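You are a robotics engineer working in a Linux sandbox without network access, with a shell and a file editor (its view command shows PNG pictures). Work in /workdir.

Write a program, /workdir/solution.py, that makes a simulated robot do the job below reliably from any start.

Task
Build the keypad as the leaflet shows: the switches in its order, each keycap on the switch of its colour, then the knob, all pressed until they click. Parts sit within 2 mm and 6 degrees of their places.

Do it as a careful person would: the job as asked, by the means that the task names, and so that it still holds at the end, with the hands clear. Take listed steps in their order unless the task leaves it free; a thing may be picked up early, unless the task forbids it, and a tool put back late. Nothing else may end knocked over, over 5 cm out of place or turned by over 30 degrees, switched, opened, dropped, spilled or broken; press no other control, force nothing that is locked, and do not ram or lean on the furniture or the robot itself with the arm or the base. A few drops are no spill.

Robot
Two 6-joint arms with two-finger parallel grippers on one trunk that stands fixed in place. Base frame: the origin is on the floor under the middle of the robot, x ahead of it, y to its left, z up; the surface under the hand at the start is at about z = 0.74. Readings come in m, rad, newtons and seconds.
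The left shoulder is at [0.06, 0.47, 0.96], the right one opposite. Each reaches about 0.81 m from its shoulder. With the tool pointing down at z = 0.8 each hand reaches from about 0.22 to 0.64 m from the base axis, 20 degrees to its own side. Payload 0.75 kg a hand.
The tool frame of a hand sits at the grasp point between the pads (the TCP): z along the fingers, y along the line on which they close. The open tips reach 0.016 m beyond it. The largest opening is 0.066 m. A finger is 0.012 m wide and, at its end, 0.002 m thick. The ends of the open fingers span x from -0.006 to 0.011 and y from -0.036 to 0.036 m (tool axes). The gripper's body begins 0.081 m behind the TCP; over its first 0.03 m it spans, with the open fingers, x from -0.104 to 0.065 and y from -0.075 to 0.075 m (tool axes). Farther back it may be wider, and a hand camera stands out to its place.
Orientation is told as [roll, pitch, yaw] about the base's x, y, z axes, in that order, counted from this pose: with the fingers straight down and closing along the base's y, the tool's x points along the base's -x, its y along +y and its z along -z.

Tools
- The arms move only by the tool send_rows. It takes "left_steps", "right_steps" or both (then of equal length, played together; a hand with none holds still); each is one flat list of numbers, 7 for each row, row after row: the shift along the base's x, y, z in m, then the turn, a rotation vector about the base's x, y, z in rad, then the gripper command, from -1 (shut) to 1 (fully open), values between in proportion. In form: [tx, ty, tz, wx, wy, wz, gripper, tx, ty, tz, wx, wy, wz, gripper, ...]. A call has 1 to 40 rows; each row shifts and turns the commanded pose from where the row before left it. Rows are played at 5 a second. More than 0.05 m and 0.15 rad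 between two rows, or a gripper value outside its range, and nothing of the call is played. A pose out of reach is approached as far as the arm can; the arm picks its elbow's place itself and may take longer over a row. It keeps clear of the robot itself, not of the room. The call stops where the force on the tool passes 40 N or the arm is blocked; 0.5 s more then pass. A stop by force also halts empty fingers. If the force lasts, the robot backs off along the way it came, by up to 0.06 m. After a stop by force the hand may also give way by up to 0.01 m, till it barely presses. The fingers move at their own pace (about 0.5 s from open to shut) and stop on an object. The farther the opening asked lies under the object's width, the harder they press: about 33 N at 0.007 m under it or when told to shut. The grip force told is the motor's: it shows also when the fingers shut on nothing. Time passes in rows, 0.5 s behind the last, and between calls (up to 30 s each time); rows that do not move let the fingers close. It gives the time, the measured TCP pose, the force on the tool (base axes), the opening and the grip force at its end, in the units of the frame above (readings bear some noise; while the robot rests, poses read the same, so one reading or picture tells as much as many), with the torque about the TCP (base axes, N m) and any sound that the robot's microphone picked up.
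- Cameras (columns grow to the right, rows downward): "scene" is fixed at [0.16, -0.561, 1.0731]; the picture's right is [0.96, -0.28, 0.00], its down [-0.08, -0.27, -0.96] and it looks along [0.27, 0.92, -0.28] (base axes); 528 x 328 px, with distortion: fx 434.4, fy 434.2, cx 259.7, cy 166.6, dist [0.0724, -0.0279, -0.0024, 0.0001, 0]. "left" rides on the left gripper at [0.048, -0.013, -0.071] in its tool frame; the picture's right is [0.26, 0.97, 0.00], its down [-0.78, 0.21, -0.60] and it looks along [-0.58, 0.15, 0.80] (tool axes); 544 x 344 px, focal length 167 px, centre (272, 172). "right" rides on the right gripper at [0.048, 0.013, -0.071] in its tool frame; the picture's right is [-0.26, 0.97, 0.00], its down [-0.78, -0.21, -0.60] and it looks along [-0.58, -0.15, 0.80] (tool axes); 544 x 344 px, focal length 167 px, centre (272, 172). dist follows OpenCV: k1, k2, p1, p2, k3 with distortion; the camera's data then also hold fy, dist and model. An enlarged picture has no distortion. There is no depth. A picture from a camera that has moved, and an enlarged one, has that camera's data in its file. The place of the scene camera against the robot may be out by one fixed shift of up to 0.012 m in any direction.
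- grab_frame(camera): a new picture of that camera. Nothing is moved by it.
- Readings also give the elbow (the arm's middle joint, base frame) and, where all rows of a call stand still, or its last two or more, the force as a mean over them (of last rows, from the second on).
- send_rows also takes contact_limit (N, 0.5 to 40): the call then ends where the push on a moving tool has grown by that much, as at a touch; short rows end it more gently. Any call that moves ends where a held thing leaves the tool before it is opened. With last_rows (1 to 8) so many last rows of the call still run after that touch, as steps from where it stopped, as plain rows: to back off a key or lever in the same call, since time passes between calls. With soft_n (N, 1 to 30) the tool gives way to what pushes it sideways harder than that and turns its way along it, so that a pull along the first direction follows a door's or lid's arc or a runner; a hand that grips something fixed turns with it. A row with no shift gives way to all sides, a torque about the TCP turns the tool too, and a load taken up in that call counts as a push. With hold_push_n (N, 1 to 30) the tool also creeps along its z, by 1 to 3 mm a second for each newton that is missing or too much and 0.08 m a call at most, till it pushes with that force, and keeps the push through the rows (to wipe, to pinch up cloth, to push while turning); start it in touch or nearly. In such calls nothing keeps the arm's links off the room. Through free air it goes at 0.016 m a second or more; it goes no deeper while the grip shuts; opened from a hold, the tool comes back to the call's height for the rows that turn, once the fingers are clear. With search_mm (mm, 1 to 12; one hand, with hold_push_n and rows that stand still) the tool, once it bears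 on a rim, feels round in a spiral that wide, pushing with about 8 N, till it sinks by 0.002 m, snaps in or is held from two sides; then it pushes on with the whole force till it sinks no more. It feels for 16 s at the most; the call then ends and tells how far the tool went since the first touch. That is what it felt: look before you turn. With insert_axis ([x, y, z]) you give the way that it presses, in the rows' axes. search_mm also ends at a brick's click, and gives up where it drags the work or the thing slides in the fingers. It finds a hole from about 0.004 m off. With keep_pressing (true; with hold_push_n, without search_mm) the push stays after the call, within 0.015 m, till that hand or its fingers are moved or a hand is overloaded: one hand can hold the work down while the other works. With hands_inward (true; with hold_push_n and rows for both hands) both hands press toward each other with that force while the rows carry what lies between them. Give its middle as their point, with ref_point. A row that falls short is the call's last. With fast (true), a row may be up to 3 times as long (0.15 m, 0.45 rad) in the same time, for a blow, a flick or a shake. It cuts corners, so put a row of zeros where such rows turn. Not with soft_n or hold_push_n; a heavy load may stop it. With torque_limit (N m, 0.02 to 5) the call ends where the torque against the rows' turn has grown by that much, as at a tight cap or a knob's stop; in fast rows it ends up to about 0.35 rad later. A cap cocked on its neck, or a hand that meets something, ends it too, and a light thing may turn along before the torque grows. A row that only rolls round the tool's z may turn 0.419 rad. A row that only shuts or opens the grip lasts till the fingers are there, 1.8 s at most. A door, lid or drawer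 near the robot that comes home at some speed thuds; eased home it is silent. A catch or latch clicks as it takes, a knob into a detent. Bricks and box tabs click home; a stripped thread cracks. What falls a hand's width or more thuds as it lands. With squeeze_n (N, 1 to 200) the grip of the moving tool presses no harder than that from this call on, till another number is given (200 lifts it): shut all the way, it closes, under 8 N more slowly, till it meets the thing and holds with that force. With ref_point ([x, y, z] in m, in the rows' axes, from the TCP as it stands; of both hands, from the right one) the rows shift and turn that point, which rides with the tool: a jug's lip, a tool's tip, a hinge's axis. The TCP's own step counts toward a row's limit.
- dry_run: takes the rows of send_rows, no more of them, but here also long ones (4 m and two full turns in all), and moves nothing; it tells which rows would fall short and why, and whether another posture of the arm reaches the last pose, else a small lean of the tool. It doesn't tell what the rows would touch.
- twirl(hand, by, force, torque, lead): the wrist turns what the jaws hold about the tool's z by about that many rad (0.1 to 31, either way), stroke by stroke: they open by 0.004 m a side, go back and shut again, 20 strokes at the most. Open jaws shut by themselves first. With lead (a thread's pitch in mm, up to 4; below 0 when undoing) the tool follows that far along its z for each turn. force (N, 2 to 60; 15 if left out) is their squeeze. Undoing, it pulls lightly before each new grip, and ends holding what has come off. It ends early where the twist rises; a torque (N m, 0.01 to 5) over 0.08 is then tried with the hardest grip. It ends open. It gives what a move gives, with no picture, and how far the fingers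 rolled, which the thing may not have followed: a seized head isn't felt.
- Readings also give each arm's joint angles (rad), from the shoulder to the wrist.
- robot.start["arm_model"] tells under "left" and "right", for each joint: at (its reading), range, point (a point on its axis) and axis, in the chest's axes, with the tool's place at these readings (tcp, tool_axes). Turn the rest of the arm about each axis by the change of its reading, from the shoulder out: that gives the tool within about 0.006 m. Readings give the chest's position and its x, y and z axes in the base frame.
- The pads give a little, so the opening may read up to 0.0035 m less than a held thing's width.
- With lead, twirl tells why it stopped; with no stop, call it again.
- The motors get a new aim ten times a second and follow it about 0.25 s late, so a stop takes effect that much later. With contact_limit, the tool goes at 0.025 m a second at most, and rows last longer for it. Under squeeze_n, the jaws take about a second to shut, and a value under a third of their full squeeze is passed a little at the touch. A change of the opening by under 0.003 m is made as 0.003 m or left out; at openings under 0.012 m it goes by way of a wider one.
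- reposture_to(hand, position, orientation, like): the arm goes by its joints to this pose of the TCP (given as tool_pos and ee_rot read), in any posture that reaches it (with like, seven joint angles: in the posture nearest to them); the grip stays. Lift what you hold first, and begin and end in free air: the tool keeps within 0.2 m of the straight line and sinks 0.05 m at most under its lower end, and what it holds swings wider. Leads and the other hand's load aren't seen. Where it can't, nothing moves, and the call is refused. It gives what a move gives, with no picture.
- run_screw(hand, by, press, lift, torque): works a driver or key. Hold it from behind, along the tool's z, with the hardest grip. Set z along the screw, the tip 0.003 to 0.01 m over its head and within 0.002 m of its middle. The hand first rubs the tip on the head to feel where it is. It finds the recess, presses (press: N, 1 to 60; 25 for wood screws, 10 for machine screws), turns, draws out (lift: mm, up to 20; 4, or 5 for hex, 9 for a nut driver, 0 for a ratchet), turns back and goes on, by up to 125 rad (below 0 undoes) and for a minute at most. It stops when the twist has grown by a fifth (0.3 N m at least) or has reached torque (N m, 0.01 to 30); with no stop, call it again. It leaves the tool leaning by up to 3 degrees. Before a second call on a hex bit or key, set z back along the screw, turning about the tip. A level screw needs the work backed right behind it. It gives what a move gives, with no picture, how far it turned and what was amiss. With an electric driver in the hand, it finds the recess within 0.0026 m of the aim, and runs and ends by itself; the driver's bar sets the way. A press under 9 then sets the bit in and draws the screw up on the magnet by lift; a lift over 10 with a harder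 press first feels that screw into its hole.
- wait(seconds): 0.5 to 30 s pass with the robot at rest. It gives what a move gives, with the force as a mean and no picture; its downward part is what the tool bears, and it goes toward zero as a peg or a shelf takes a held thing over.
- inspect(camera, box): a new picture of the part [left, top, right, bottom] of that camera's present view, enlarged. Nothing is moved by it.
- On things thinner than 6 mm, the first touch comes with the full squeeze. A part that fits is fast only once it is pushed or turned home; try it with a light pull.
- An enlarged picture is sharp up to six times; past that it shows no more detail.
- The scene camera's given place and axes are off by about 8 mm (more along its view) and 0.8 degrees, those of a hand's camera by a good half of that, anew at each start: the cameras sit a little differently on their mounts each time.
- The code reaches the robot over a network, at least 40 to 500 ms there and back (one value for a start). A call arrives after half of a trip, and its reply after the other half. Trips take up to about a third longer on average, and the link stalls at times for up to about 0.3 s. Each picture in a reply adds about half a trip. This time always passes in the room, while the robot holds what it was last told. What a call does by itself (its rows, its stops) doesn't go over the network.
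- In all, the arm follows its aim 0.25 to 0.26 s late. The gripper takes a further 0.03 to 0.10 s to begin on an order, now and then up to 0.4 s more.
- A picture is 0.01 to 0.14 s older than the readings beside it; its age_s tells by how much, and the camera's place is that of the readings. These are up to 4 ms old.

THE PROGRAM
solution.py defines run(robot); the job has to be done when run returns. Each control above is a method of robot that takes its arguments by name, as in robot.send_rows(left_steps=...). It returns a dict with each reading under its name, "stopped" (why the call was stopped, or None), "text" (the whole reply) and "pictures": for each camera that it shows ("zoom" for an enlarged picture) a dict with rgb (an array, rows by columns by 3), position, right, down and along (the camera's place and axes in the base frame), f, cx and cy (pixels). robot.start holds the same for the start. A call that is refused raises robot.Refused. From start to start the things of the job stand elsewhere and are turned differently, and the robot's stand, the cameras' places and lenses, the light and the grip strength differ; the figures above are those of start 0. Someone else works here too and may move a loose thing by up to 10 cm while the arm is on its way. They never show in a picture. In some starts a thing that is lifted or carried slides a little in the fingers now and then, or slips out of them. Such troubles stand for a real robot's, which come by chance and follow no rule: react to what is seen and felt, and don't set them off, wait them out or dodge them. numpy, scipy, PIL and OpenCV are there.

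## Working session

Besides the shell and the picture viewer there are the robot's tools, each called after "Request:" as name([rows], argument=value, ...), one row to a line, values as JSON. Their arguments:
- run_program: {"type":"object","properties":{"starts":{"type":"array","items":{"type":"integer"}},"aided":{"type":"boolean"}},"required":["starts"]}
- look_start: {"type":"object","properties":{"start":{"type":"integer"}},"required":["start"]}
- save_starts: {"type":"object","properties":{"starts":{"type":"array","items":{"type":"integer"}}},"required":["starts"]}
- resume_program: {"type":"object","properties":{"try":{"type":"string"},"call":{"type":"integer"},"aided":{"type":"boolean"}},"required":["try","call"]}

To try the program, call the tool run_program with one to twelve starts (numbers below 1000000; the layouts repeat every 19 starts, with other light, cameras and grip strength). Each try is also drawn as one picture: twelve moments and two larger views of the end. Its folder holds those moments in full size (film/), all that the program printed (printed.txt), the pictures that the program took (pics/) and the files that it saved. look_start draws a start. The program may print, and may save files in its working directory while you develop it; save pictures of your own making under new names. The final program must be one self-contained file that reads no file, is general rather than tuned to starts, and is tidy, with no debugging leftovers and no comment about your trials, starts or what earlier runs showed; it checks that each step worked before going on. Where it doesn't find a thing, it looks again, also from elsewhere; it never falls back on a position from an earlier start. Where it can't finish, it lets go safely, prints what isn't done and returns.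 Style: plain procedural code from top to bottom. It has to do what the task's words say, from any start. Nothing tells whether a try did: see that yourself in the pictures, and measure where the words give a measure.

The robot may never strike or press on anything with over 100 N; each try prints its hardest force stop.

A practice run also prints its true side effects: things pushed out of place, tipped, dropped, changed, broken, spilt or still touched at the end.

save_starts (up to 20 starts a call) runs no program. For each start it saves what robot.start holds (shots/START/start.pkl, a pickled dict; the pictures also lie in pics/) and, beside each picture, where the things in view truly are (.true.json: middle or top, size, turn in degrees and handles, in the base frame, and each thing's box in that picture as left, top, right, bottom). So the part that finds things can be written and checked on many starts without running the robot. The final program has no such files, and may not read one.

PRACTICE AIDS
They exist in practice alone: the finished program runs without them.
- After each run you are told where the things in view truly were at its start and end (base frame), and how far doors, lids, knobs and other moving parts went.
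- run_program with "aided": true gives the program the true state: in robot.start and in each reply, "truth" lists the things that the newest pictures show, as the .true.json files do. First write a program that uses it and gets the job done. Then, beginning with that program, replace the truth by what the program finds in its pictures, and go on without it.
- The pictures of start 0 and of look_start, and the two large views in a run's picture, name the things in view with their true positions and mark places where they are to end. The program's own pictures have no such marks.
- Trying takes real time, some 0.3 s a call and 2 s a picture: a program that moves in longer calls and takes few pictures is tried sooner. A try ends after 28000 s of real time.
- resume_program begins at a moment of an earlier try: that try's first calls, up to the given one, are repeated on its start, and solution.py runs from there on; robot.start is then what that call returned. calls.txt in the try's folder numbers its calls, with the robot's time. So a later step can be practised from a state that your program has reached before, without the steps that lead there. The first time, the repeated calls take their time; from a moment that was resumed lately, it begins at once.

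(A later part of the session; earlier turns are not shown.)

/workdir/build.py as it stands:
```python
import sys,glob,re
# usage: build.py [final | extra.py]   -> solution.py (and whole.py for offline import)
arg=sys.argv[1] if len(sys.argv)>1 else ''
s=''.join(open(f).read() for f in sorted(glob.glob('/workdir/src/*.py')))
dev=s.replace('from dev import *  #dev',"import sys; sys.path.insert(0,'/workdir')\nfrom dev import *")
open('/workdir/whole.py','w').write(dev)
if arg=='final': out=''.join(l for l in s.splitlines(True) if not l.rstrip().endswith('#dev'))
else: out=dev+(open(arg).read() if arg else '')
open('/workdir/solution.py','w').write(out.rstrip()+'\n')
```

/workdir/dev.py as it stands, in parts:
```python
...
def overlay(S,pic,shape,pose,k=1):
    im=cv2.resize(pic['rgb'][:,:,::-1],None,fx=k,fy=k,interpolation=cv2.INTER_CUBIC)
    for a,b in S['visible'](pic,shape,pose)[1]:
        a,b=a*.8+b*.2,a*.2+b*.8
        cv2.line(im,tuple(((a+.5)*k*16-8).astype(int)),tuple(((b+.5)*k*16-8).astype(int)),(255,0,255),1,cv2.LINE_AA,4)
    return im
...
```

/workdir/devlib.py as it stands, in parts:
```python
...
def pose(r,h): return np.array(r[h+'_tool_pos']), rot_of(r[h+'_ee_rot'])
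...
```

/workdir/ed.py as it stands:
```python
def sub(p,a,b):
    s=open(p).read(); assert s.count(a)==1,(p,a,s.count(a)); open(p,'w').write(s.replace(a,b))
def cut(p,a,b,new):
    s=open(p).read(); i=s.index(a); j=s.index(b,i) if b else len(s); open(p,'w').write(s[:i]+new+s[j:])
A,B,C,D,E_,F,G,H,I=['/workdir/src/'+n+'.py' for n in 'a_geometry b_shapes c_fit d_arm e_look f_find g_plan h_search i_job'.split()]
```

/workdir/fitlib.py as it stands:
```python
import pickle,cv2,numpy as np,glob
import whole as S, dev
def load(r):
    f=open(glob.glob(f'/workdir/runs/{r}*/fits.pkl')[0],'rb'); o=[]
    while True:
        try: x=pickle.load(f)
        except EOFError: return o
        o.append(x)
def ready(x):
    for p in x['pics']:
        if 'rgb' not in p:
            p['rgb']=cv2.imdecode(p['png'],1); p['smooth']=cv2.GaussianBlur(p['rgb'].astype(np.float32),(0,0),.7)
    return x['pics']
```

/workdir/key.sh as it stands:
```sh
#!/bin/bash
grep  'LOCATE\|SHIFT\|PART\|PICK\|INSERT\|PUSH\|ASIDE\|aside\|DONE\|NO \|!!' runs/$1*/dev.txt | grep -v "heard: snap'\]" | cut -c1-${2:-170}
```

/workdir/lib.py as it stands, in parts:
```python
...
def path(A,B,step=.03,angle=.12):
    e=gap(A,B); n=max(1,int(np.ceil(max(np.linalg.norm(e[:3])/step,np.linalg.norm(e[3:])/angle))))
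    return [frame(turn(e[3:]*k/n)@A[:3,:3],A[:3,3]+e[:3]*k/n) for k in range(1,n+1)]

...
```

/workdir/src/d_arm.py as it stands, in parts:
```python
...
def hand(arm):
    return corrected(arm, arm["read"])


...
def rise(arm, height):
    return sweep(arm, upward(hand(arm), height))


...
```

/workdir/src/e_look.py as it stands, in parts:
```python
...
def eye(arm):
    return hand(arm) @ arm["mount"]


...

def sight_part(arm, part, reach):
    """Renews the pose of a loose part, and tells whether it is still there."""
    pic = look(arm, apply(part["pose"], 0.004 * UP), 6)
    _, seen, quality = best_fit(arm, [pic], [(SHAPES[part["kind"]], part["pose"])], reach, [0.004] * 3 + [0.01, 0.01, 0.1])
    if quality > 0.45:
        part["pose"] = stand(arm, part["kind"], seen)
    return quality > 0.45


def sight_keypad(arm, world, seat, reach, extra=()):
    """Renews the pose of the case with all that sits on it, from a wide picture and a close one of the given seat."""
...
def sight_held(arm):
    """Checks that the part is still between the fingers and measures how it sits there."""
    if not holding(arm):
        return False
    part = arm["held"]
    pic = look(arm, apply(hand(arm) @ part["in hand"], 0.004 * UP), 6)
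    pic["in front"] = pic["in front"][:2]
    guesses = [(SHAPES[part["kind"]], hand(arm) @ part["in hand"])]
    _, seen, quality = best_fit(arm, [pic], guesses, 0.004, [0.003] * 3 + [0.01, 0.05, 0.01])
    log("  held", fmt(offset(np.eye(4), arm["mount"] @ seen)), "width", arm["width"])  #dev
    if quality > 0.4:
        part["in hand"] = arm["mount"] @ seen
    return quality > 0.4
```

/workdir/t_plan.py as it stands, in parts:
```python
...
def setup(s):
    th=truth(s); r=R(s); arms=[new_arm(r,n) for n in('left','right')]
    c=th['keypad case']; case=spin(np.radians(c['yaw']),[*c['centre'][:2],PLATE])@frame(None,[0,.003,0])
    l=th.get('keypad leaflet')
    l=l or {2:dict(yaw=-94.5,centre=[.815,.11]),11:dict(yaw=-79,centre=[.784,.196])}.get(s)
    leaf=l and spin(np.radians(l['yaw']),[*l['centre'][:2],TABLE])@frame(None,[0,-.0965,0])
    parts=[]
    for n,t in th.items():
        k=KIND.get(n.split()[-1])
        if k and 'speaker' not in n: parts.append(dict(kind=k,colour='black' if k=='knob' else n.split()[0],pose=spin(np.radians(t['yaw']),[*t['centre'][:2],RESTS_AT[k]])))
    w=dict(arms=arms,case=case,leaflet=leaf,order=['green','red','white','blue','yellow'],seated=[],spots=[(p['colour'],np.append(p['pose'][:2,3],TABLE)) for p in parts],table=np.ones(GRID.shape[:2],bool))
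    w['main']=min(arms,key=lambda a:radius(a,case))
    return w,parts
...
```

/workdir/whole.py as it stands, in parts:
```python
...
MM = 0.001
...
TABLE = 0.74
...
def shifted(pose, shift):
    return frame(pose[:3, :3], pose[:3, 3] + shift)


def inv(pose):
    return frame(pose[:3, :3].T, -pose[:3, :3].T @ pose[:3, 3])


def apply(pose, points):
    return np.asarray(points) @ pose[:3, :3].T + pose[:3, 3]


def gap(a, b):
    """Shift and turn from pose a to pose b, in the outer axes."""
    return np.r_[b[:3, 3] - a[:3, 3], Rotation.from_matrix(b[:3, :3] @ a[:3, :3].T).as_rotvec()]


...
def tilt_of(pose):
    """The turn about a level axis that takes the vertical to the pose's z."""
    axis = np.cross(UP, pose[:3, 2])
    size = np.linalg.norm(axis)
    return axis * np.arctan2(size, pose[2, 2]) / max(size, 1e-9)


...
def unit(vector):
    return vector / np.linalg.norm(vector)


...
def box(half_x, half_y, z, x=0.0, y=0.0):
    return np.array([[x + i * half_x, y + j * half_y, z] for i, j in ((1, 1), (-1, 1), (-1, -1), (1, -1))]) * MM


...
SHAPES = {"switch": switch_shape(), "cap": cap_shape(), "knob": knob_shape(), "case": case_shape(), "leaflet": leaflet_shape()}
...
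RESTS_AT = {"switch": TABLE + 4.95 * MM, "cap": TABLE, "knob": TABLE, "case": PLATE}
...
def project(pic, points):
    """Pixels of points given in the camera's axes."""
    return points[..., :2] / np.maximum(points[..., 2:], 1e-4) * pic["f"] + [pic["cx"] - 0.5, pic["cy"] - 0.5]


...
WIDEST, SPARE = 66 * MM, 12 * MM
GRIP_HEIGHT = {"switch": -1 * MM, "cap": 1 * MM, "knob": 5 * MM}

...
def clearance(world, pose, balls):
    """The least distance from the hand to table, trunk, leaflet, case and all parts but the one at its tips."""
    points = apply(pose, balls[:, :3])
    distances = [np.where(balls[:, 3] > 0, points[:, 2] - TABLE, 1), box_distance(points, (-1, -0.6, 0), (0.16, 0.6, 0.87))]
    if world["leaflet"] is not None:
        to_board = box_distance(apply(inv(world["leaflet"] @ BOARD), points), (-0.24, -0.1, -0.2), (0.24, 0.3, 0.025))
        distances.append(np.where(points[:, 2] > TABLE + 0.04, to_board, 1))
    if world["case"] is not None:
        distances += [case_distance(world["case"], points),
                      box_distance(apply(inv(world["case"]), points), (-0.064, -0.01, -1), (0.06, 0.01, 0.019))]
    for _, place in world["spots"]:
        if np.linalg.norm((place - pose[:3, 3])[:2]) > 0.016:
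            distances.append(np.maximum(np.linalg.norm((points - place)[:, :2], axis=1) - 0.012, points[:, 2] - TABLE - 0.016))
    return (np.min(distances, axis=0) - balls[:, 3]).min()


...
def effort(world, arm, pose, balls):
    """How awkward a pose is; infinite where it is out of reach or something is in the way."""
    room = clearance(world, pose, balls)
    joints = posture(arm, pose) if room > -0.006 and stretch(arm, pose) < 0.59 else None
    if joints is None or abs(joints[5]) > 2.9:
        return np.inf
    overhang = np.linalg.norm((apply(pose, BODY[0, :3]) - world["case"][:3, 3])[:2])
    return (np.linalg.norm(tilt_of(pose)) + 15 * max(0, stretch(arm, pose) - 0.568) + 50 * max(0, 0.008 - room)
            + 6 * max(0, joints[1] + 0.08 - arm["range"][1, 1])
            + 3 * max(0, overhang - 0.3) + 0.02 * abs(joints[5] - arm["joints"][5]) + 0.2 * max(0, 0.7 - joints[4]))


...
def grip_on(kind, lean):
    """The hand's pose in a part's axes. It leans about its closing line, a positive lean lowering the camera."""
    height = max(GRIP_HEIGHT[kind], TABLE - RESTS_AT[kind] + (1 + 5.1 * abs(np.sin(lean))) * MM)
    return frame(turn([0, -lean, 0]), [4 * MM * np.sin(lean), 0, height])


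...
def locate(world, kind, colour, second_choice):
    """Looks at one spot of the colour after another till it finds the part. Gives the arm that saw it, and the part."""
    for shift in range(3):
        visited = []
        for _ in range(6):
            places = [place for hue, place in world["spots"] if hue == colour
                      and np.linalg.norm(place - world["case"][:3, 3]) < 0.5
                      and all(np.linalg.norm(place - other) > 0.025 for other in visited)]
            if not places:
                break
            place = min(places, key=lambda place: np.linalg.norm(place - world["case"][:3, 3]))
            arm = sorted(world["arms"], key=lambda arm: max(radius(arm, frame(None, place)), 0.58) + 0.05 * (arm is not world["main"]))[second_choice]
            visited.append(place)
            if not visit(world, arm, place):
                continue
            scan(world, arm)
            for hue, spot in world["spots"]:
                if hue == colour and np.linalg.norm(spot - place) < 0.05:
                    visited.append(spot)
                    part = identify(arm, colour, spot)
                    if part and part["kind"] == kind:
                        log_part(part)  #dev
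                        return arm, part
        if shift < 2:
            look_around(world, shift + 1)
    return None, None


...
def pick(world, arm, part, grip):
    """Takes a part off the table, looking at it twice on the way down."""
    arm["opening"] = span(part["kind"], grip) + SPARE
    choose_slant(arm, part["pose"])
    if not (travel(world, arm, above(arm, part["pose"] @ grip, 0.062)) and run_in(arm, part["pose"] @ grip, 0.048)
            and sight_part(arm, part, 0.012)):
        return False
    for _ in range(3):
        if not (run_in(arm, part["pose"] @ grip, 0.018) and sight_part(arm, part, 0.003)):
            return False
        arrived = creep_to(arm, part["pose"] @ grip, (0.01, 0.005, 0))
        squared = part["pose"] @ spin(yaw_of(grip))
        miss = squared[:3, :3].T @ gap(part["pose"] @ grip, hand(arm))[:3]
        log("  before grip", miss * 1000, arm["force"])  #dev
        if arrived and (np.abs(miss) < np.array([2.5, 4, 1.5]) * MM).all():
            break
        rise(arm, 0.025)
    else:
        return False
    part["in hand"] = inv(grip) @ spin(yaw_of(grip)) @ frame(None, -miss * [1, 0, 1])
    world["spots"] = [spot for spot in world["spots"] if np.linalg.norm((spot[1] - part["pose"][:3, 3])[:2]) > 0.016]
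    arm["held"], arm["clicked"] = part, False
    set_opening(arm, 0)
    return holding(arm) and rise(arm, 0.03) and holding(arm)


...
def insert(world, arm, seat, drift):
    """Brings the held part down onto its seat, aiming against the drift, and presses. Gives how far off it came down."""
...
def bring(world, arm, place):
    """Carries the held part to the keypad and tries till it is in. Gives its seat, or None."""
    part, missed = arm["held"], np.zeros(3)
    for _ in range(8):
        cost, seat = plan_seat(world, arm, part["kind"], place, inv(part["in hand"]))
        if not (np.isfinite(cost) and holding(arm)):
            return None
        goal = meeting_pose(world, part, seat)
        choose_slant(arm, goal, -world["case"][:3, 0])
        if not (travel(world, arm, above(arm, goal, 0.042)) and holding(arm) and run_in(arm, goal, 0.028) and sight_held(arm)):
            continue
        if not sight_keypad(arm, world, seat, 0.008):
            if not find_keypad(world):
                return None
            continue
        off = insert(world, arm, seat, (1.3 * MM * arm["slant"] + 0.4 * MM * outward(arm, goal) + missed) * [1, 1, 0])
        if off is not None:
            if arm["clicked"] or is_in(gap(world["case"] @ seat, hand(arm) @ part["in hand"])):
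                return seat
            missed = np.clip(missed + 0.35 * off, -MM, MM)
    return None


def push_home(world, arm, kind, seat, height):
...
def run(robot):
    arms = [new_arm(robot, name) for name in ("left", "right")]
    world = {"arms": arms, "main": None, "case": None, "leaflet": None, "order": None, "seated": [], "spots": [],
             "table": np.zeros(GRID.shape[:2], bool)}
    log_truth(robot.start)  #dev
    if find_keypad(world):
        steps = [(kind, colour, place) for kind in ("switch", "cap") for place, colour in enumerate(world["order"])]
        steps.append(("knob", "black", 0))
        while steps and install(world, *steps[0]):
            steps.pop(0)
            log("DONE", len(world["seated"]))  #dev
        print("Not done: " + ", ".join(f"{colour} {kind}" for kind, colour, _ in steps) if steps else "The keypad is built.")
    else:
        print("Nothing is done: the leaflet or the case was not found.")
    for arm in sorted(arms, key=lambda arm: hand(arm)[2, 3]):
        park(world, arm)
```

```bash
cd /workdir && cat > st4.py <<'EOF'
import sys,glob,re,numpy as np
np.set_printoptions(precision=1,suppress=True,linewidth=200,sign=' ',floatmode='fixed')
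num=lambda s:np.array([float(x) for x in re.findall(r'-?\d+\.?\d*',s)])
al=[]
for f in sorted(sum([glob.glob(f'runs/{r}*/dev.txt') for r in sys.argv[1:]],[])):
    first=False
    for i,l in enumerate(open(f)):
        if l.startswith('LOCATE'): what=l[7:-1]
        if l.startswith('PICK'): lean=float(l.split()[4])
        if l.startswith('  before grip'): bg=num(l)[:3]; first=True
        if l.startswith('  fit sight_held'): d=num(l.split('vs guess')[1])[:6]; q=num(l.split('vs guess')[0]).max()
        if l.startswith('  held'):
            h=num(l)
            if first: al.append(d)
            if np.abs(d[:3]).max()>(1.6 if first else 1.2) or np.abs(d[3:]).max()>4: print(f[5:17],i,what,lean,'first' if first else 'later',q,'bg',bg,'d',d,'held',h[:6])
            first=False
al=np.array(al); print(len(al),al.mean(0),al.std(0))
EOF
python3 st4.py 025 027
```

```text
025_start207 1295 black knob 0.0 later 0.94 bg [ 0.8 -0.4  0.9] d [ 1.3  0.2 -3.3 -0.3  1.1 -0.0] held [  1.4  -0.1 -10.2   0.6   2.1   0.0]
027_start229 512 yellow switch 0.13 later 0.62 bg [ 1.1 -0.1  0.1] d [-0.3 -0.1 -0.0  0.4  4.0 -0.2] held [ -1.0   0.3   0.4   0.2 -10.7  -0.4]
027_start229 596 green cap 0.0 first 0.51 bg [ 0.3  0.5  0.8] d [ 1.0 -0.3 -2.8  0.3  1.3 -0.4] held [-1.3  0.2 -4.6 -0.2 -1.3 -0.4]
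027_start231 406 green switch 0.0 later 0.58 bg [ 0.5 -0.3  1.2] d [-0.0  0.4  0.9  6.2 -0.3  0.1] held [-0.7  0.1  0.5 -0.5  7.4  0.1]
027_start232 554 yellow switch 0.0 first 0.82 bg [-1.1  0.8  0.9] d [-0.1 -2.0 -0.3  0.2  0.1  0.0] held [ 3.1  0.1 -0.1 -0.2  0.2  0.0]
027_start234 997 yellow cap 0.0 first 0.62 bg [ 0.3  0.1 -0.3] d [ 0.7 -0.0 -1.8  0.1  0.6 -0.1] held [-1.1  0.1 -2.5 -0.1 -0.6 -0.1]
027_start234 1007 yellow cap 0.0 later 0.64 bg [ 0.3  0.1 -0.3] d [ 1.1  0.2  0.9  0.7 -5.0  0.0] held [-2.2 -0.0 -1.6 -0.5  4.4 -0.0]
027_start235 86 green switch 0.0 first 0.52 bg [-0.1 -0.7 -0.8] d [ 0.1  0.7  2.4  2.2 -0.8 -0.2] held [-0.6 -0.1  4.3  0.0  2.4 -0.2]
027_start235 96 green switch 0.0 later 0.59 bg [-0.1 -0.7 -0.8] d [-0.2 -1.3 -1.8 -1.2  0.4 -0.0] held [ 0.6  0.1  2.4  0.1  1.1 -0.2]
027_start235 112 green switch 0.0 later 0.5 bg [-0.1 -0.7 -0.8] d [ 0.1  1.2  1.5  1.5 -0.3  0.3] held [-0.5 -0.1  3.9 -0.1  2.6  0.1]
027_start235 122 green switch 0.0 later 0.67 bg [-0.1 -0.7 -0.8] d [-0.2 -1.3 -1.6 -1.2  0.3 -0.3] held [ 0.7  0.1  2.2  0.0  1.4 -0.2]
027_start235 816 white cap 0.26 first 0.78 bg [ 0.3 -0.9 -0.3] d [ 0.2  0.7 -2.2 -0.7  0.3 -0.9] held [  2.4   0.1  -3.6   0.1 -14.1  -0.9]
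027_start236 157 green switch 0.0 first 0.66 bg [-0.3  0.1 -0.1] d [-1.8  0.9  0.4 -0.2 -0.3  0.3] held [-1.7  0.1  1.5 -0.1 -0.3  0.3]
027_start237 116 green switch 0.0 first 0.48 bg [-0.2 -0.8  0.2] d [ 2.0  0.7  3.0  0.2 -1.8  0.2] held [-1.9 -0.5  3.8 -0.1  1.9  0.2]
027_start237 196 green switch 0.0 later 0.62 bg [-0.2 -0.8  0.2] d [-1.5 -0.8 -2.2 -0.3  1.3  0.1] held [-0.0  0.1  1.6 -1.4 -1.0  0.4]
027_start237 468 white switch 0.13 first 0.77 bg [ 0.2 -1.2  0.7] d [ 1.8  0.3  2.2 -0.1  2.2  0.2] held [ 1.4  0.2  2.3  0.1  9.7  0.2]
027_start240 948 black knob 0.26 first 0.76 bg [ 0.9 -0.0  0.7] d [ 0.9 -1.2  1.7  1.8  0.5  0.0] held [-1.4  0.2 -3.7  0.5 16.7 -0.1]
027_start243 112 green switch 0.0 later 0.46 bg [-0.2  0.0 -1.2] d [-0.4  2.4  3.4  2.7 -0.2  0.2] held [-2.9 -0.3  5.8 -0.3  3.4  0.5]
027_start243 122 green switch 0.0 later 0.66 bg [-0.2  0.0 -1.2] d [ 0.3 -2.4 -3.0 -1.9  0.3  0.0] held [-0.7  0.2  2.7 -0.5  1.5  0.5]
027_start243 148 green switch 0.0 later 0.46 bg [-0.2  0.0 -1.2] d [-0.5  2.4  3.2  2.5 -0.3  0.2] held [-2.9 -0.3  5.9 -0.3  3.3  0.7]
027_start243 158 green switch 0.0 later 0.67 bg [-0.2  0.0 -1.2] d [ 0.3 -2.4 -3.0 -2.1  0.1 -0.1] held [-0.7  0.1  2.7 -0.4  1.2  0.5]
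027_start243 394 blue switch 0.0 first 0.7 bg [-1.2  0.1 -1.2] d [ 0.3  1.9 -0.4  0.2  0.1  0.1] held [-0.8  0.2  1.8 -0.1  0.2  0.1]
027_start243 852 yellow cap 0.0 first 0.61 bg [-0.1  0.0  0.0] d [ 0.4  0.1 -2.1  0.4  0.5  0.1] held [-0.1  0.3 -3.1 -0.5  0.4  0.1]
170 [-0.0  0.1 -0.2  0.2  0.1  0.1] [ 0.6  0.5  0.6  0.8  0.8  0.2]
```

```bash
cd /workdir && cat > tmp/v_cap.py <<'EOF'
import sys; sys.path.insert(0,'/workdir')
from fitlib import *
from whole import *
X=[x for x in pickle.load(open('tmp/all_sight_held.pkl','rb')) if x['kind']=='cap']
Y=[x for x in pickle.load(open('tmp/all_sight_part.pkl','rb')) if x['kind']=='cap']
ims=[]
for x in [X[i] for i in (2,20,41,60)]+[Y[i] for i in (3,21,40,61)]:
    pic=ready(x)[0]; c=project(pic,apply(x['pose'],[0,0,.005])).astype(int); 
    im=dev.overlay(vars(S),pic,SHAPES['cap'],x['pose'],1)
    raw=pic['rgb'][:,:,::-1]
    cr=lambda im:cv2.getRectSubPix(np.ascontiguousarray(im),(260,260),(float(c[0]),float(c[1])))
    g=(255*(cr(raw)/255.)**.6).astype(np.uint8)
    ims.append(np.vstack([g,cr(im)]))
cv2.imwrite('tmp/t.png',np.vstack([np.hstack(ims[:4]),np.hstack(ims[4:])]))
EOF
python3 tmp/v_cap.py
```

```text
(no output)
```

View /workdir/tmp/t.png

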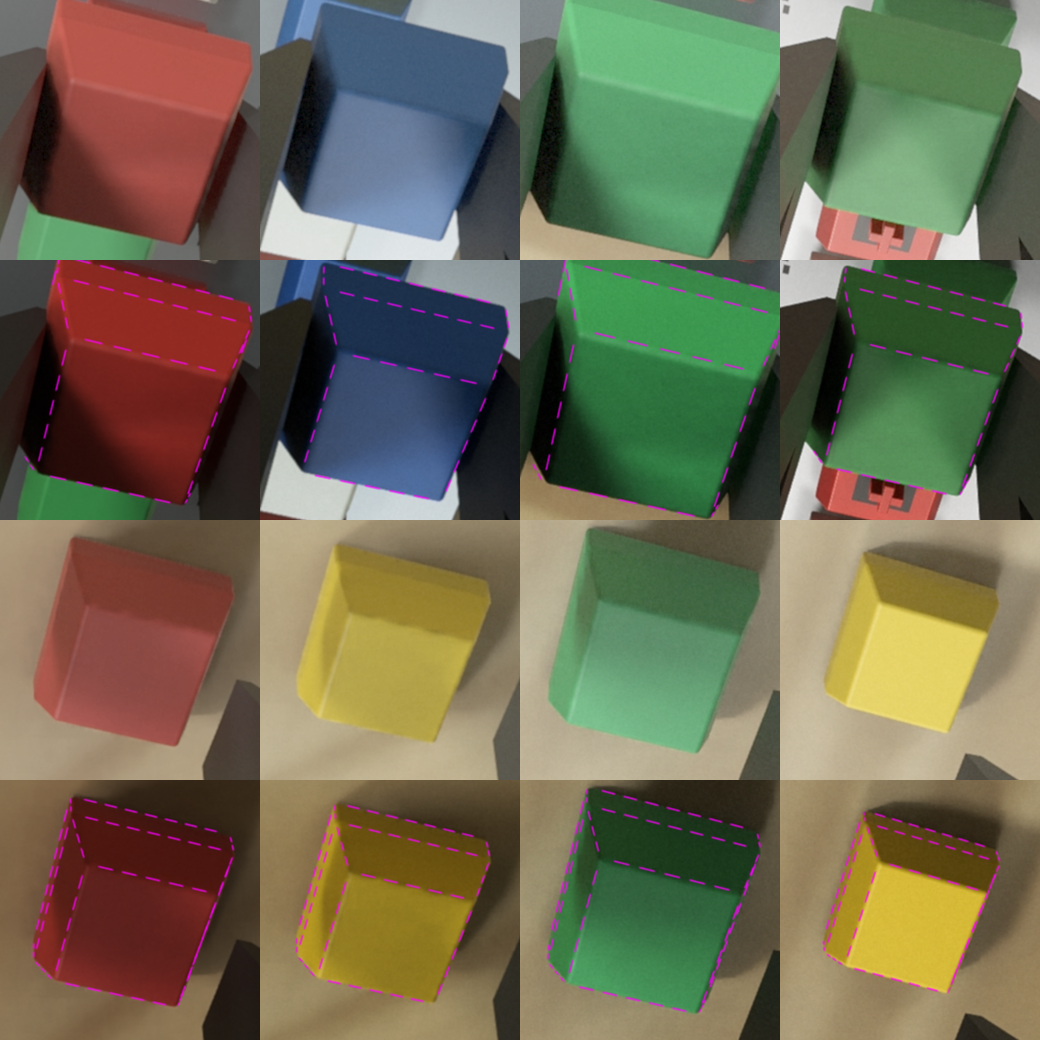

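```bash
cd /workdir && cat > tmp/edit4.py <<'EOF'
import sys; sys.path.insert(0,'/workdir')
from ed import *
sub(E_,'''def sight_part(''','''def at_depths(arm, kind, pose):
    """Guesses nearer to the camera and farther off, since a fit can catch on the wrong one of two close edges."""
    ray = unit(pose[:3, 3] - eye(arm)[:3, 3])
    return [(SHAPES[kind], shifted(pose, step * MM * ray)) for step in (0, -2.5, 2.5, 5)]


def sight_part(''')
sub(E_,'''[(SHAPES[part["kind"]], part["pose"])], reach''','''at_depths(arm, part["kind"], part["pose"]), reach''')
sub(E_,'''    guesses = [(SHAPES[part["kind"]], hand(arm) @ part["in hand"])]
''','''    guesses = at_depths(arm, part["kind"], hand(arm) @ part["in hand"])
''')
sub(G,'''GRIP_HEIGHT = {"switch": -1 * MM,''','''GRIP_HEIGHT = {"switch": -0.2 * MM,''')
sub(G,'''    height = max(GRIP_HEIGHT[kind], TABLE - RESTS_AT[kind] + (1 + 5.1 * abs(np.sin(lean))) * MM)
''','''    corner = 5.1 * MM * abs(np.sin(lean))
    height = max(GRIP_HEIGHT[kind] + min(corner, MM), TABLE - RESTS_AT[kind] + MM + corner)
''')
sub(I,'''            continue
        if not sight_keypad(arm, world, seat, 0.008):''','''            continue
        if apply(seat @ inv(part["in hand"]), box(7, 0, 0))[:, 2].min() < -2.7 * MM:
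            log("  TOO DEEP")  #dev
            return None
        if not sight_keypad(arm, world, seat, 0.008):''')
sub(I,'''        if arrived and (np.abs(miss) < np.array([2.5, 4, 1.5]) * MM).all():''','''        if arrived and (np.abs(miss) < np.array([2.5, 4, 1.3]) * MM).all():''')
EOF
python3 tmp/edit4.py && python3 build.py && sed -i 's/NO \\|/NO \\|TOO \\|/' key.sh && grep -h "before grip" runs/027*/dev.txt | tr -d '[]' | awk '{n++; z=$5; s+=z; ss+=z*z; if(z>1.3||z<-1.3)b++} END{print n,s/n,sqrt(ss/n),b}'; grep -n -A12 "PICK left direct lean 0.0 twist -90 cost 0.01 0.06" runs/027_start237/dev.txt | cut -c1-170
```

```text
136 0.560294 1.93889 17
308:PICK left direct lean 0.0 twist -90 cost 0.01 0.06 radius 0.522
309-  travel left 0.065 [0, 4, 1]
310-      sweep<travel l t242.1 at [309.   30.3 807.1] lag [ 3.13  4.82  0.43 -0.48  0.22  0.74] F [ 0.68 -0.42  1.49] w 28.1
311-      sweep<run_in l t243.6 at [309.2  25.7 792.8] lag [-4.89  4.64 -1.46  0.04  0.52  0.09] F [-3.1  3.9  1. ] w 28.1
312-  fit sight_part [0.12] vs guess [ 9.25 -6.48  4.46  0.   -0.   -0.41] tilt [ 0.3 -2.3  0. ] 2.3
313-     [055]
314-LOCATE red switch
315-  travel left 0.065 [4, 4, 1]
316-      sweep<travel l t247.3 at [415.4  80.1 885.6] lag [ -4.41  -0.03 -12.6    0.79   0.98  -0.19] F [ 5.77 -6.02 -0.56] w 66.1
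317-  scan [056] left green(408,-7) red(437,62) yellow(372,42) white(329,-53) black(376,-166) | all 11
318-  fit identify [0.2  0.27 0.24 0.18 0.22 0.28 0.75 0.76 0.26 0.22] vs guess [ 1.54 -0.59  0.31 -0.08  0.28 -6.74] tilt [ 0.3 -2.3  0. ] 2.3
319-     [057]
320-  travel left 0.065 [0, 10, 1]
```

```bash
cd /workdir && for f in runs/027*/dev.txt; do awk -v f=${f:5:12} '/^LOCATE/{w=$2" "$3} /^PICK/{p=$2" "$3" "$5" r"$NF} /before grip/{s=$0; gsub(/[][]/," ",s); split(s,a," "); if(a[5]>1.5||a[5]<-1.5||a[3]>2.5||a[3]<-2.5||a[4]>4||a[4]<-4) print f,NR,w,p,$0}' $f; done | cut -c1-150
```

```text
027_start229 453 yellow switch left direct 0.13 r0.593   before grip [ 0.69 -0.68 -1.84] [-5.3  7.3  1.4]
027_start233 389 blue switch left direct 0.13 r0.601   before grip [-1.86  1.01  2.47] [ 1.  -2.4  2.3]
027_start234 552 green cap left direct 0.0 r0.512   before grip [ 2.51 -0.33  2.35] [-1.4  1.1  1.7]
027_start234 702 white cap left direct 0.0 r0.47   before grip [-0.14  1.56  5.11] [-2.7  5.4  2.5]
027_start234 710 white cap left direct 0.0 r0.47   before grip [-1.26  3.2   6.11] [-2.5  6.   1.2]
027_start234 718 white cap left direct 0.0 r0.47   before grip [-0.93  2.45  7.33] [-2.5  3.5  1.7]
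027_start234 739 white cap left direct 0.0 r0.47   before grip [-1.29  1.16  5.8 ] [-0.9  4.   1.1]
027_start234 747 white cap left direct 0.0 r0.47   before grip [-1.18  2.72  6.17] [-2.5  5.   3. ]
027_start234 754 white cap left direct 0.0 r0.47   before grip [-2.02  1.45  8.75] [-1.3  2.1  1.5]
027_start234 775 white cap left direct 0.0 r0.469   before grip [-1.29  2.28  6.48] [-2.5  4.4  1.1]
027_start234 783 white cap left direct 0.0 r0.469   before grip [-1.23  2.74  6.26] [-2.   3.5  1.9]
027_start234 790 white cap left direct 0.0 r0.469   before grip [-2.22  1.05  9.86] [-0.4  0.2  1.5]
027_start240 451 yellow switch right relay 0.39 r0.651   before grip [1.06 0.7  2.22] [-1.3 -1.2  2.1]
027_start240 933 black knob left direct 0.26 r0.641   before grip [ 1.72 -0.63  2.16] [-1.8  2.6  1.8]
027_start243 911 black knob left direct 0.13 r0.597   before grip [-1.53  0.11  2.48] [-2.8  1.2  1.2]
```

```bash
cd /workdir && sed -n '686,712p;790,830p' runs/027_start234/dev.txt | grep -v "  \[" | cut -c1-190
```

```text
  scan [121] left white(243,33) | all 4
  fit identify [0.26 0.26 0.42 0.21 0.24 0.36 0.34 0.73 0.73 0.33] vs guess [ 1.    0.14  1.06 -1.13 -1.43  5.19] tilt [-5.   2.9  0. ] 1.6
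  PART white cap [239.85  35.43] 41
PICK left direct lean 0.0 twist 0 cost 0.22 0.0 radius 0.47
  travel left 0.065 [0, 17, 1]
      sweep<travel l t639.6 at [220.5  43.7 806.5] lag [ 4.68  1.21  2.01  1.09 -0.66  0.23] F [ 1.  -1.4  2.3] w 29.8
      sweep<run_in l t641.5 at [224.4  41.7 788.3] lag [ 0.12  3.41 -1.26  1.62 -0.61 -0.29] F [-1.1  3.7  2.7] w 29.8
  fit sight_part [0.77] vs guess [-2.9  -0.08 -1.64 -0.55 -0.11 -1.07] tilt [-3.9  4.4  0. ] 0.5
      sweep<run_in l t644.1 at [228.9  40.8 759.1] lag [-2.09  5.58 -1.03  1.93 -0.45 -0.21] F [-1.8  5.   2. ] w 29.8
  fit sight_part [0.79] vs guess [-0.94  0.46 -0.32 -0.11  0.08 -0.35] tilt [-3.4  4.5  0. ] 2.2
      creep<<genexpr> l t646.4 at [233.   38.8 750.8] lag [-1.58  6.55 -1.13  2.09 -0.46 -0.08] F [-2.7  4.6  1.4] w 29.8
      creep<<genexpr> l t647.9 at [234.7  37.7 746. ] lag [-1.23  7.2  -1.13  2.09 -0.46 -0.08] F [-2.6  4.5  1. ] w 29.8
      creep<<genexpr> l t649.4 at [234.8  37.4 746.1] lag [-2.34  8.31  3.98  2.01 -0.37 -0.09] F [-2.7  5.4  2.5] w 29.8
  before grip [-0.14  1.56  5.11] [-2.7  5.4  2.5]
      sweep<rise l t651.5 at [235.   36.5 769.3] lag [-2.91 10.69 -8.36  2.88 -0.01 -0.23] F [-0.8 -0.8 -3.2] w 29.8
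      sweep<run_in l t653.4 at [229.9  37.6 762. ] lag [-2.31  6.33  5.13  1.51 -0.26 -0.08] F [-1.8  3.6  1.9] w 29.8
  fit sight_part [0.78] vs guess [ 0.12  0.35 -0.06 -0.49 -0.28 -0.25] tilt [-3.3  4.4  0. ] 2.5
      creep<<genexpr> l t655.7 at [232.7  38.5 750.1] lag [-1.98  6.8   4.32  1.51 -0.26 -0.08] F [-2.1  4.5  1.8] w 29.8
      creep<<genexpr> l t657.2 at [232.8  38.8 747. ] lag [-3.47  8.01  5.33  1.76 -0.2  -0.06] F [-3.1  5.   1.4] w 29.8
      creep<<genexpr> l t658.3 at [232.9  38.5 747.1] lag [-6.47  9.68 11.44  1.67 -0.27 -0.07] F [-2.5  6.   1.2] w 29.8 !! ["left hand out of reach, approached as far as the arm can: row 1
  before grip [-1.26  3.2   6.11] [-2.5  6.   1.2]
      sweep<rise l t660.4 at [233.5  39.7 770. ] lag [-3.68 12.44 -7.23  1.54  0.18 -0.08] F [-0.3  0.6 -4. ] w 29.8
      sweep<run_in l t662.3 at [229.5  37.5 761.5] lag [-3.3   7.54  5.66  0.31 -0.16 -0.13] F [-1.6  5.   1.6] w 29.8
  before grip [-2.22  1.05  9.86] [-0.4  0.2  1.5]
      sweep<rise l t749.5 at [232.   39.8 773.5] lag [-9.25 10.09 11.95  1.79  0.67  0.03] F [-0.1 -2.2 -3.2] w 29.8
LOCATE white cap
  travel left 0.065 [6, 16, 1]
      sweep<travel l t755.2 at [239.   37.3 888.6] lag [-7.43  7.92 10.27  2.69  1.35  0.53] F [-0.44  0.46 -3.31] w 65.9
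  scan [139] left white(238,38) | all 4
  fit identify [0.36 0.23 0.47 0.22 0.23 0.38 0.29 0.83 0.83 0.31] vs guess [ 0.57 -0.1   1.74  0.92 -0.11  5.12] tilt [-2.6  4.9  0. ] 2.5
  PART white cap [238.17  35.31] 41
PICK left direct lean 0.13 twist 0 cost 0.17 0.15 radius 0.47
  travel left 0.065 [0, 16, 1]
      sweep<travel l t761.2 at [217.6  42.9 807.4] lag [-5.5   2.57 27.11  0.32  0.14 -0.34] F [ 0.9 -1.5  2.7] w 29.8
      sweep<run_in l t763.1 at [220.9  43.8 787.8] lag [-8.27  8.64 22.59  0.85  0.44  0.37] F [-1.6  4.8  1.6] w 29.8
  fit sight_part [0.86] vs guess [-4.81  2.28 -3.19  0.09  0.62 -1.4 ] tilt [-3.5  5.   0. ] 0.7
      sweep<run_in l t765.7 at [227.1  40.  759.8] lag [-8.7   8.65 22.9   0.82  0.3   0.29] F [-2.7  4.6  2.1] w 29.8
  fit sight_part [0.78] vs guess [-0.6   1.08 -1.08 -0.57  0.02 -0.47] tilt [-3.6  4.3  0. ] 3.8
      creep<<genexpr> l t768.0 at [229.9  38.9 751.3] lag [-8.47  8.05 22.76  0.78  0.34  0.29] F [-3.1  4.8  1.6] w 29.8
      creep<<genexpr> l t769.5 at [231.3  39.5 746.7] lag [-8.43  8.35 22.76  0.78  0.34  0.29] F [-2.2  4.6  1.4] w 29.8
      creep<<genexpr> l t771.0 at [233.1  38.9 741.3] lag [-8.23  8.77 22.36  0.91  0.37  0.34] F [-3.4  5.7  2.1] w 29.8
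  before grip [ 0.42  0.19 -0.4 ] [-3.4  5.7  2.1]
      set_opening<pick l t772.7 at [233.4  38.5 741.2] lag [-7.95  8.35 22.26  0.84  0.46  0.34] F [-2.66  5.06  2.3 ] w 16.6
      sweep<rise l t775.0 at [233.5  39.5 770.7] lag [-9.4  12.44 11.29  2.1   1.07  0.1 ] F [-0.4  0.1 -3. ] w 16.6
  travel left 0.065 [6, 9, 1]
      sweep<travel l t779.3 at [371.8 159.5 813.6] lag [-7.19  3.31 16.27  0.81  1.24  0.57] F [ 4.71 -4.7  -2.17] w 16.6
      sweep<run_in l t781.2 at [377.9 163.6 798.7] lag [-7.86  4.46 24.09  0.37  0.75  0.39] F [-1.8  2.4  2.8] w 16.6
  fit sight_held [0.69] vs guess [-0.27  0.04  0.21 -0.23  0.45 -0.33] tilt [-3.   4.3  0. ] 4.9
  held [-0.03  0.05 -1.06 -0.18 -6.99 -0.33] width 0.0166
  fit sight_keypad [0.9  0.89 0.89 0.73 0.62] vs guess [-2.12  1.45  1.74  1.21  1.62 -0.2 ] tilt [-3.   4.3  0. ] 4.9
      sweep<run_in l t785.5 at [377.7 166.1 783.5] lag [-10.36   5.8   23.16   0.48   1.27   0.34] F [-4.   3.2  0.8] w 16.6
      creep<<genexpr> l t787.0 at [383.1 164.2 779.5] lag [-9.3   5.25 23.12  0.37  1.15  0.46] F [-5.3  4.4  1. ] w 16.6
      creep<<genexpr> l t788.5 at [383.1 164.2 774.4] lag [-10.     4.65  22.98   0.37   1.15   0.35] F [-3.3  4.5  1.3] w 16.6
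  fit sight_keypad [0.86] vs guess [-0.02  0.67  0.05  0.05  0.02 -0.09] tilt [-4.2  2.7  0. ] 3.4
  fit sight_held [0.73] vs guess [-0.16 -0.14  0.38 -0.27  0.22 -0.06] tilt [-4.3  2.7  0. ] 3.3
  held [-0.24 -0.08 -0.71 -0.44 -6.75 -0.41] width 0.0166
  aim miss [ 0.07  1.59  0.    0.38 -0.53 -0.05]
```

```bash
cd /workdir && cat > tmp/edit5.py <<'EOF'
import sys; sys.path.insert(0,'/workdir')
from ed import *
sub(G,'(0.16, 0.6, 0.87)','(0.164, 0.6, 0.87)')
sub(G,'''    return (np.linalg.norm(tilt_of(pose)) + 15 *''','''    failures = sum(np.linalg.norm(gap(pose, other) * [4, 4, 4, 1, 1, 1]) < 0.11 for other in world["failed"])
    return (np.linalg.norm(tilt_of(pose)) + 0.4 * failures + 15 *''')
sub(I,'''"spots": [],''','''"spots": [], "failed": [],''')
sub(I,'''        rise(arm, 0.025)
    else:
        return False
''','''        rise(arm, 0.025)
    else:
        world["failed"].append(part["pose"] @ grip)
        return False
''')
sub(I,'''            missed = np.clip(missed + 0.35 * off, -MM, MM)
    return None
''','''            missed = np.clip(missed + 0.35 * off, -MM, MM)
    world["failed"].append(world["case"] @ seat @ inv(part["in hand"]))
    return None
''')
sub(I,'''    for _ in range(8):
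        cost, seat''','''    for _ in range(6):
        cost, seat''')
sub('/workdir/t_plan.py','seated=[],','seated=[],failed=[],')
EOF
python3 tmp/edit5.py && python3 build.py && python3 t_plan.py 2 4 5 6 2>&1 | cut -c1-200
```

```text
2 left 11 leaflet switch0 r0.566 c0.03 l0 | switch4 r0.603 c0.38 l-0.26 | knob0 r0.622 c0.31 l0.26 [-0.03  0.01  0.  ] 3.8
      green switch [0.65 0.19] ['r0.658 c0.63 l-0.39 t90', 'r0.886 cinf l0 t0']
      yellow cap [ 0.58 -0.01] ['r0.707 c1.37 l0.78 t75', 'r0.695 c1.13 l0.65 t60']
4 left 11 leaflet switch0 r0.517 cinf l-0.26 | switch4 r0.447 cinf l-0.26 | knob0 r0.416 c0.14 l-0.13 [0.04 0.01 0.  ] 4.6
5 left 11 leaflet switch0 r0.621 cinf l-0.26 | switch4 r0.583 c0.21 l-0.13 | knob0 r0.568 c0.03 l0 [-0.04  0.04  0.  ] 5.7
      yellow cap [0.62 0.02] ['r0.720 c1.69 l0.78 t60', 'r0.744 cinf l0 t0']
6 left 11 leaflet switch0 r0.470 c0.01 l0 | switch4 r0.423 c0.01 l0 | knob0 r0.404 c0.00 l0
      yellow cap [ 0.48 -0.02] ['r0.642 c0.58 l-0.52 t0', 'r0.618 c0.50 l0.39 t0']
```

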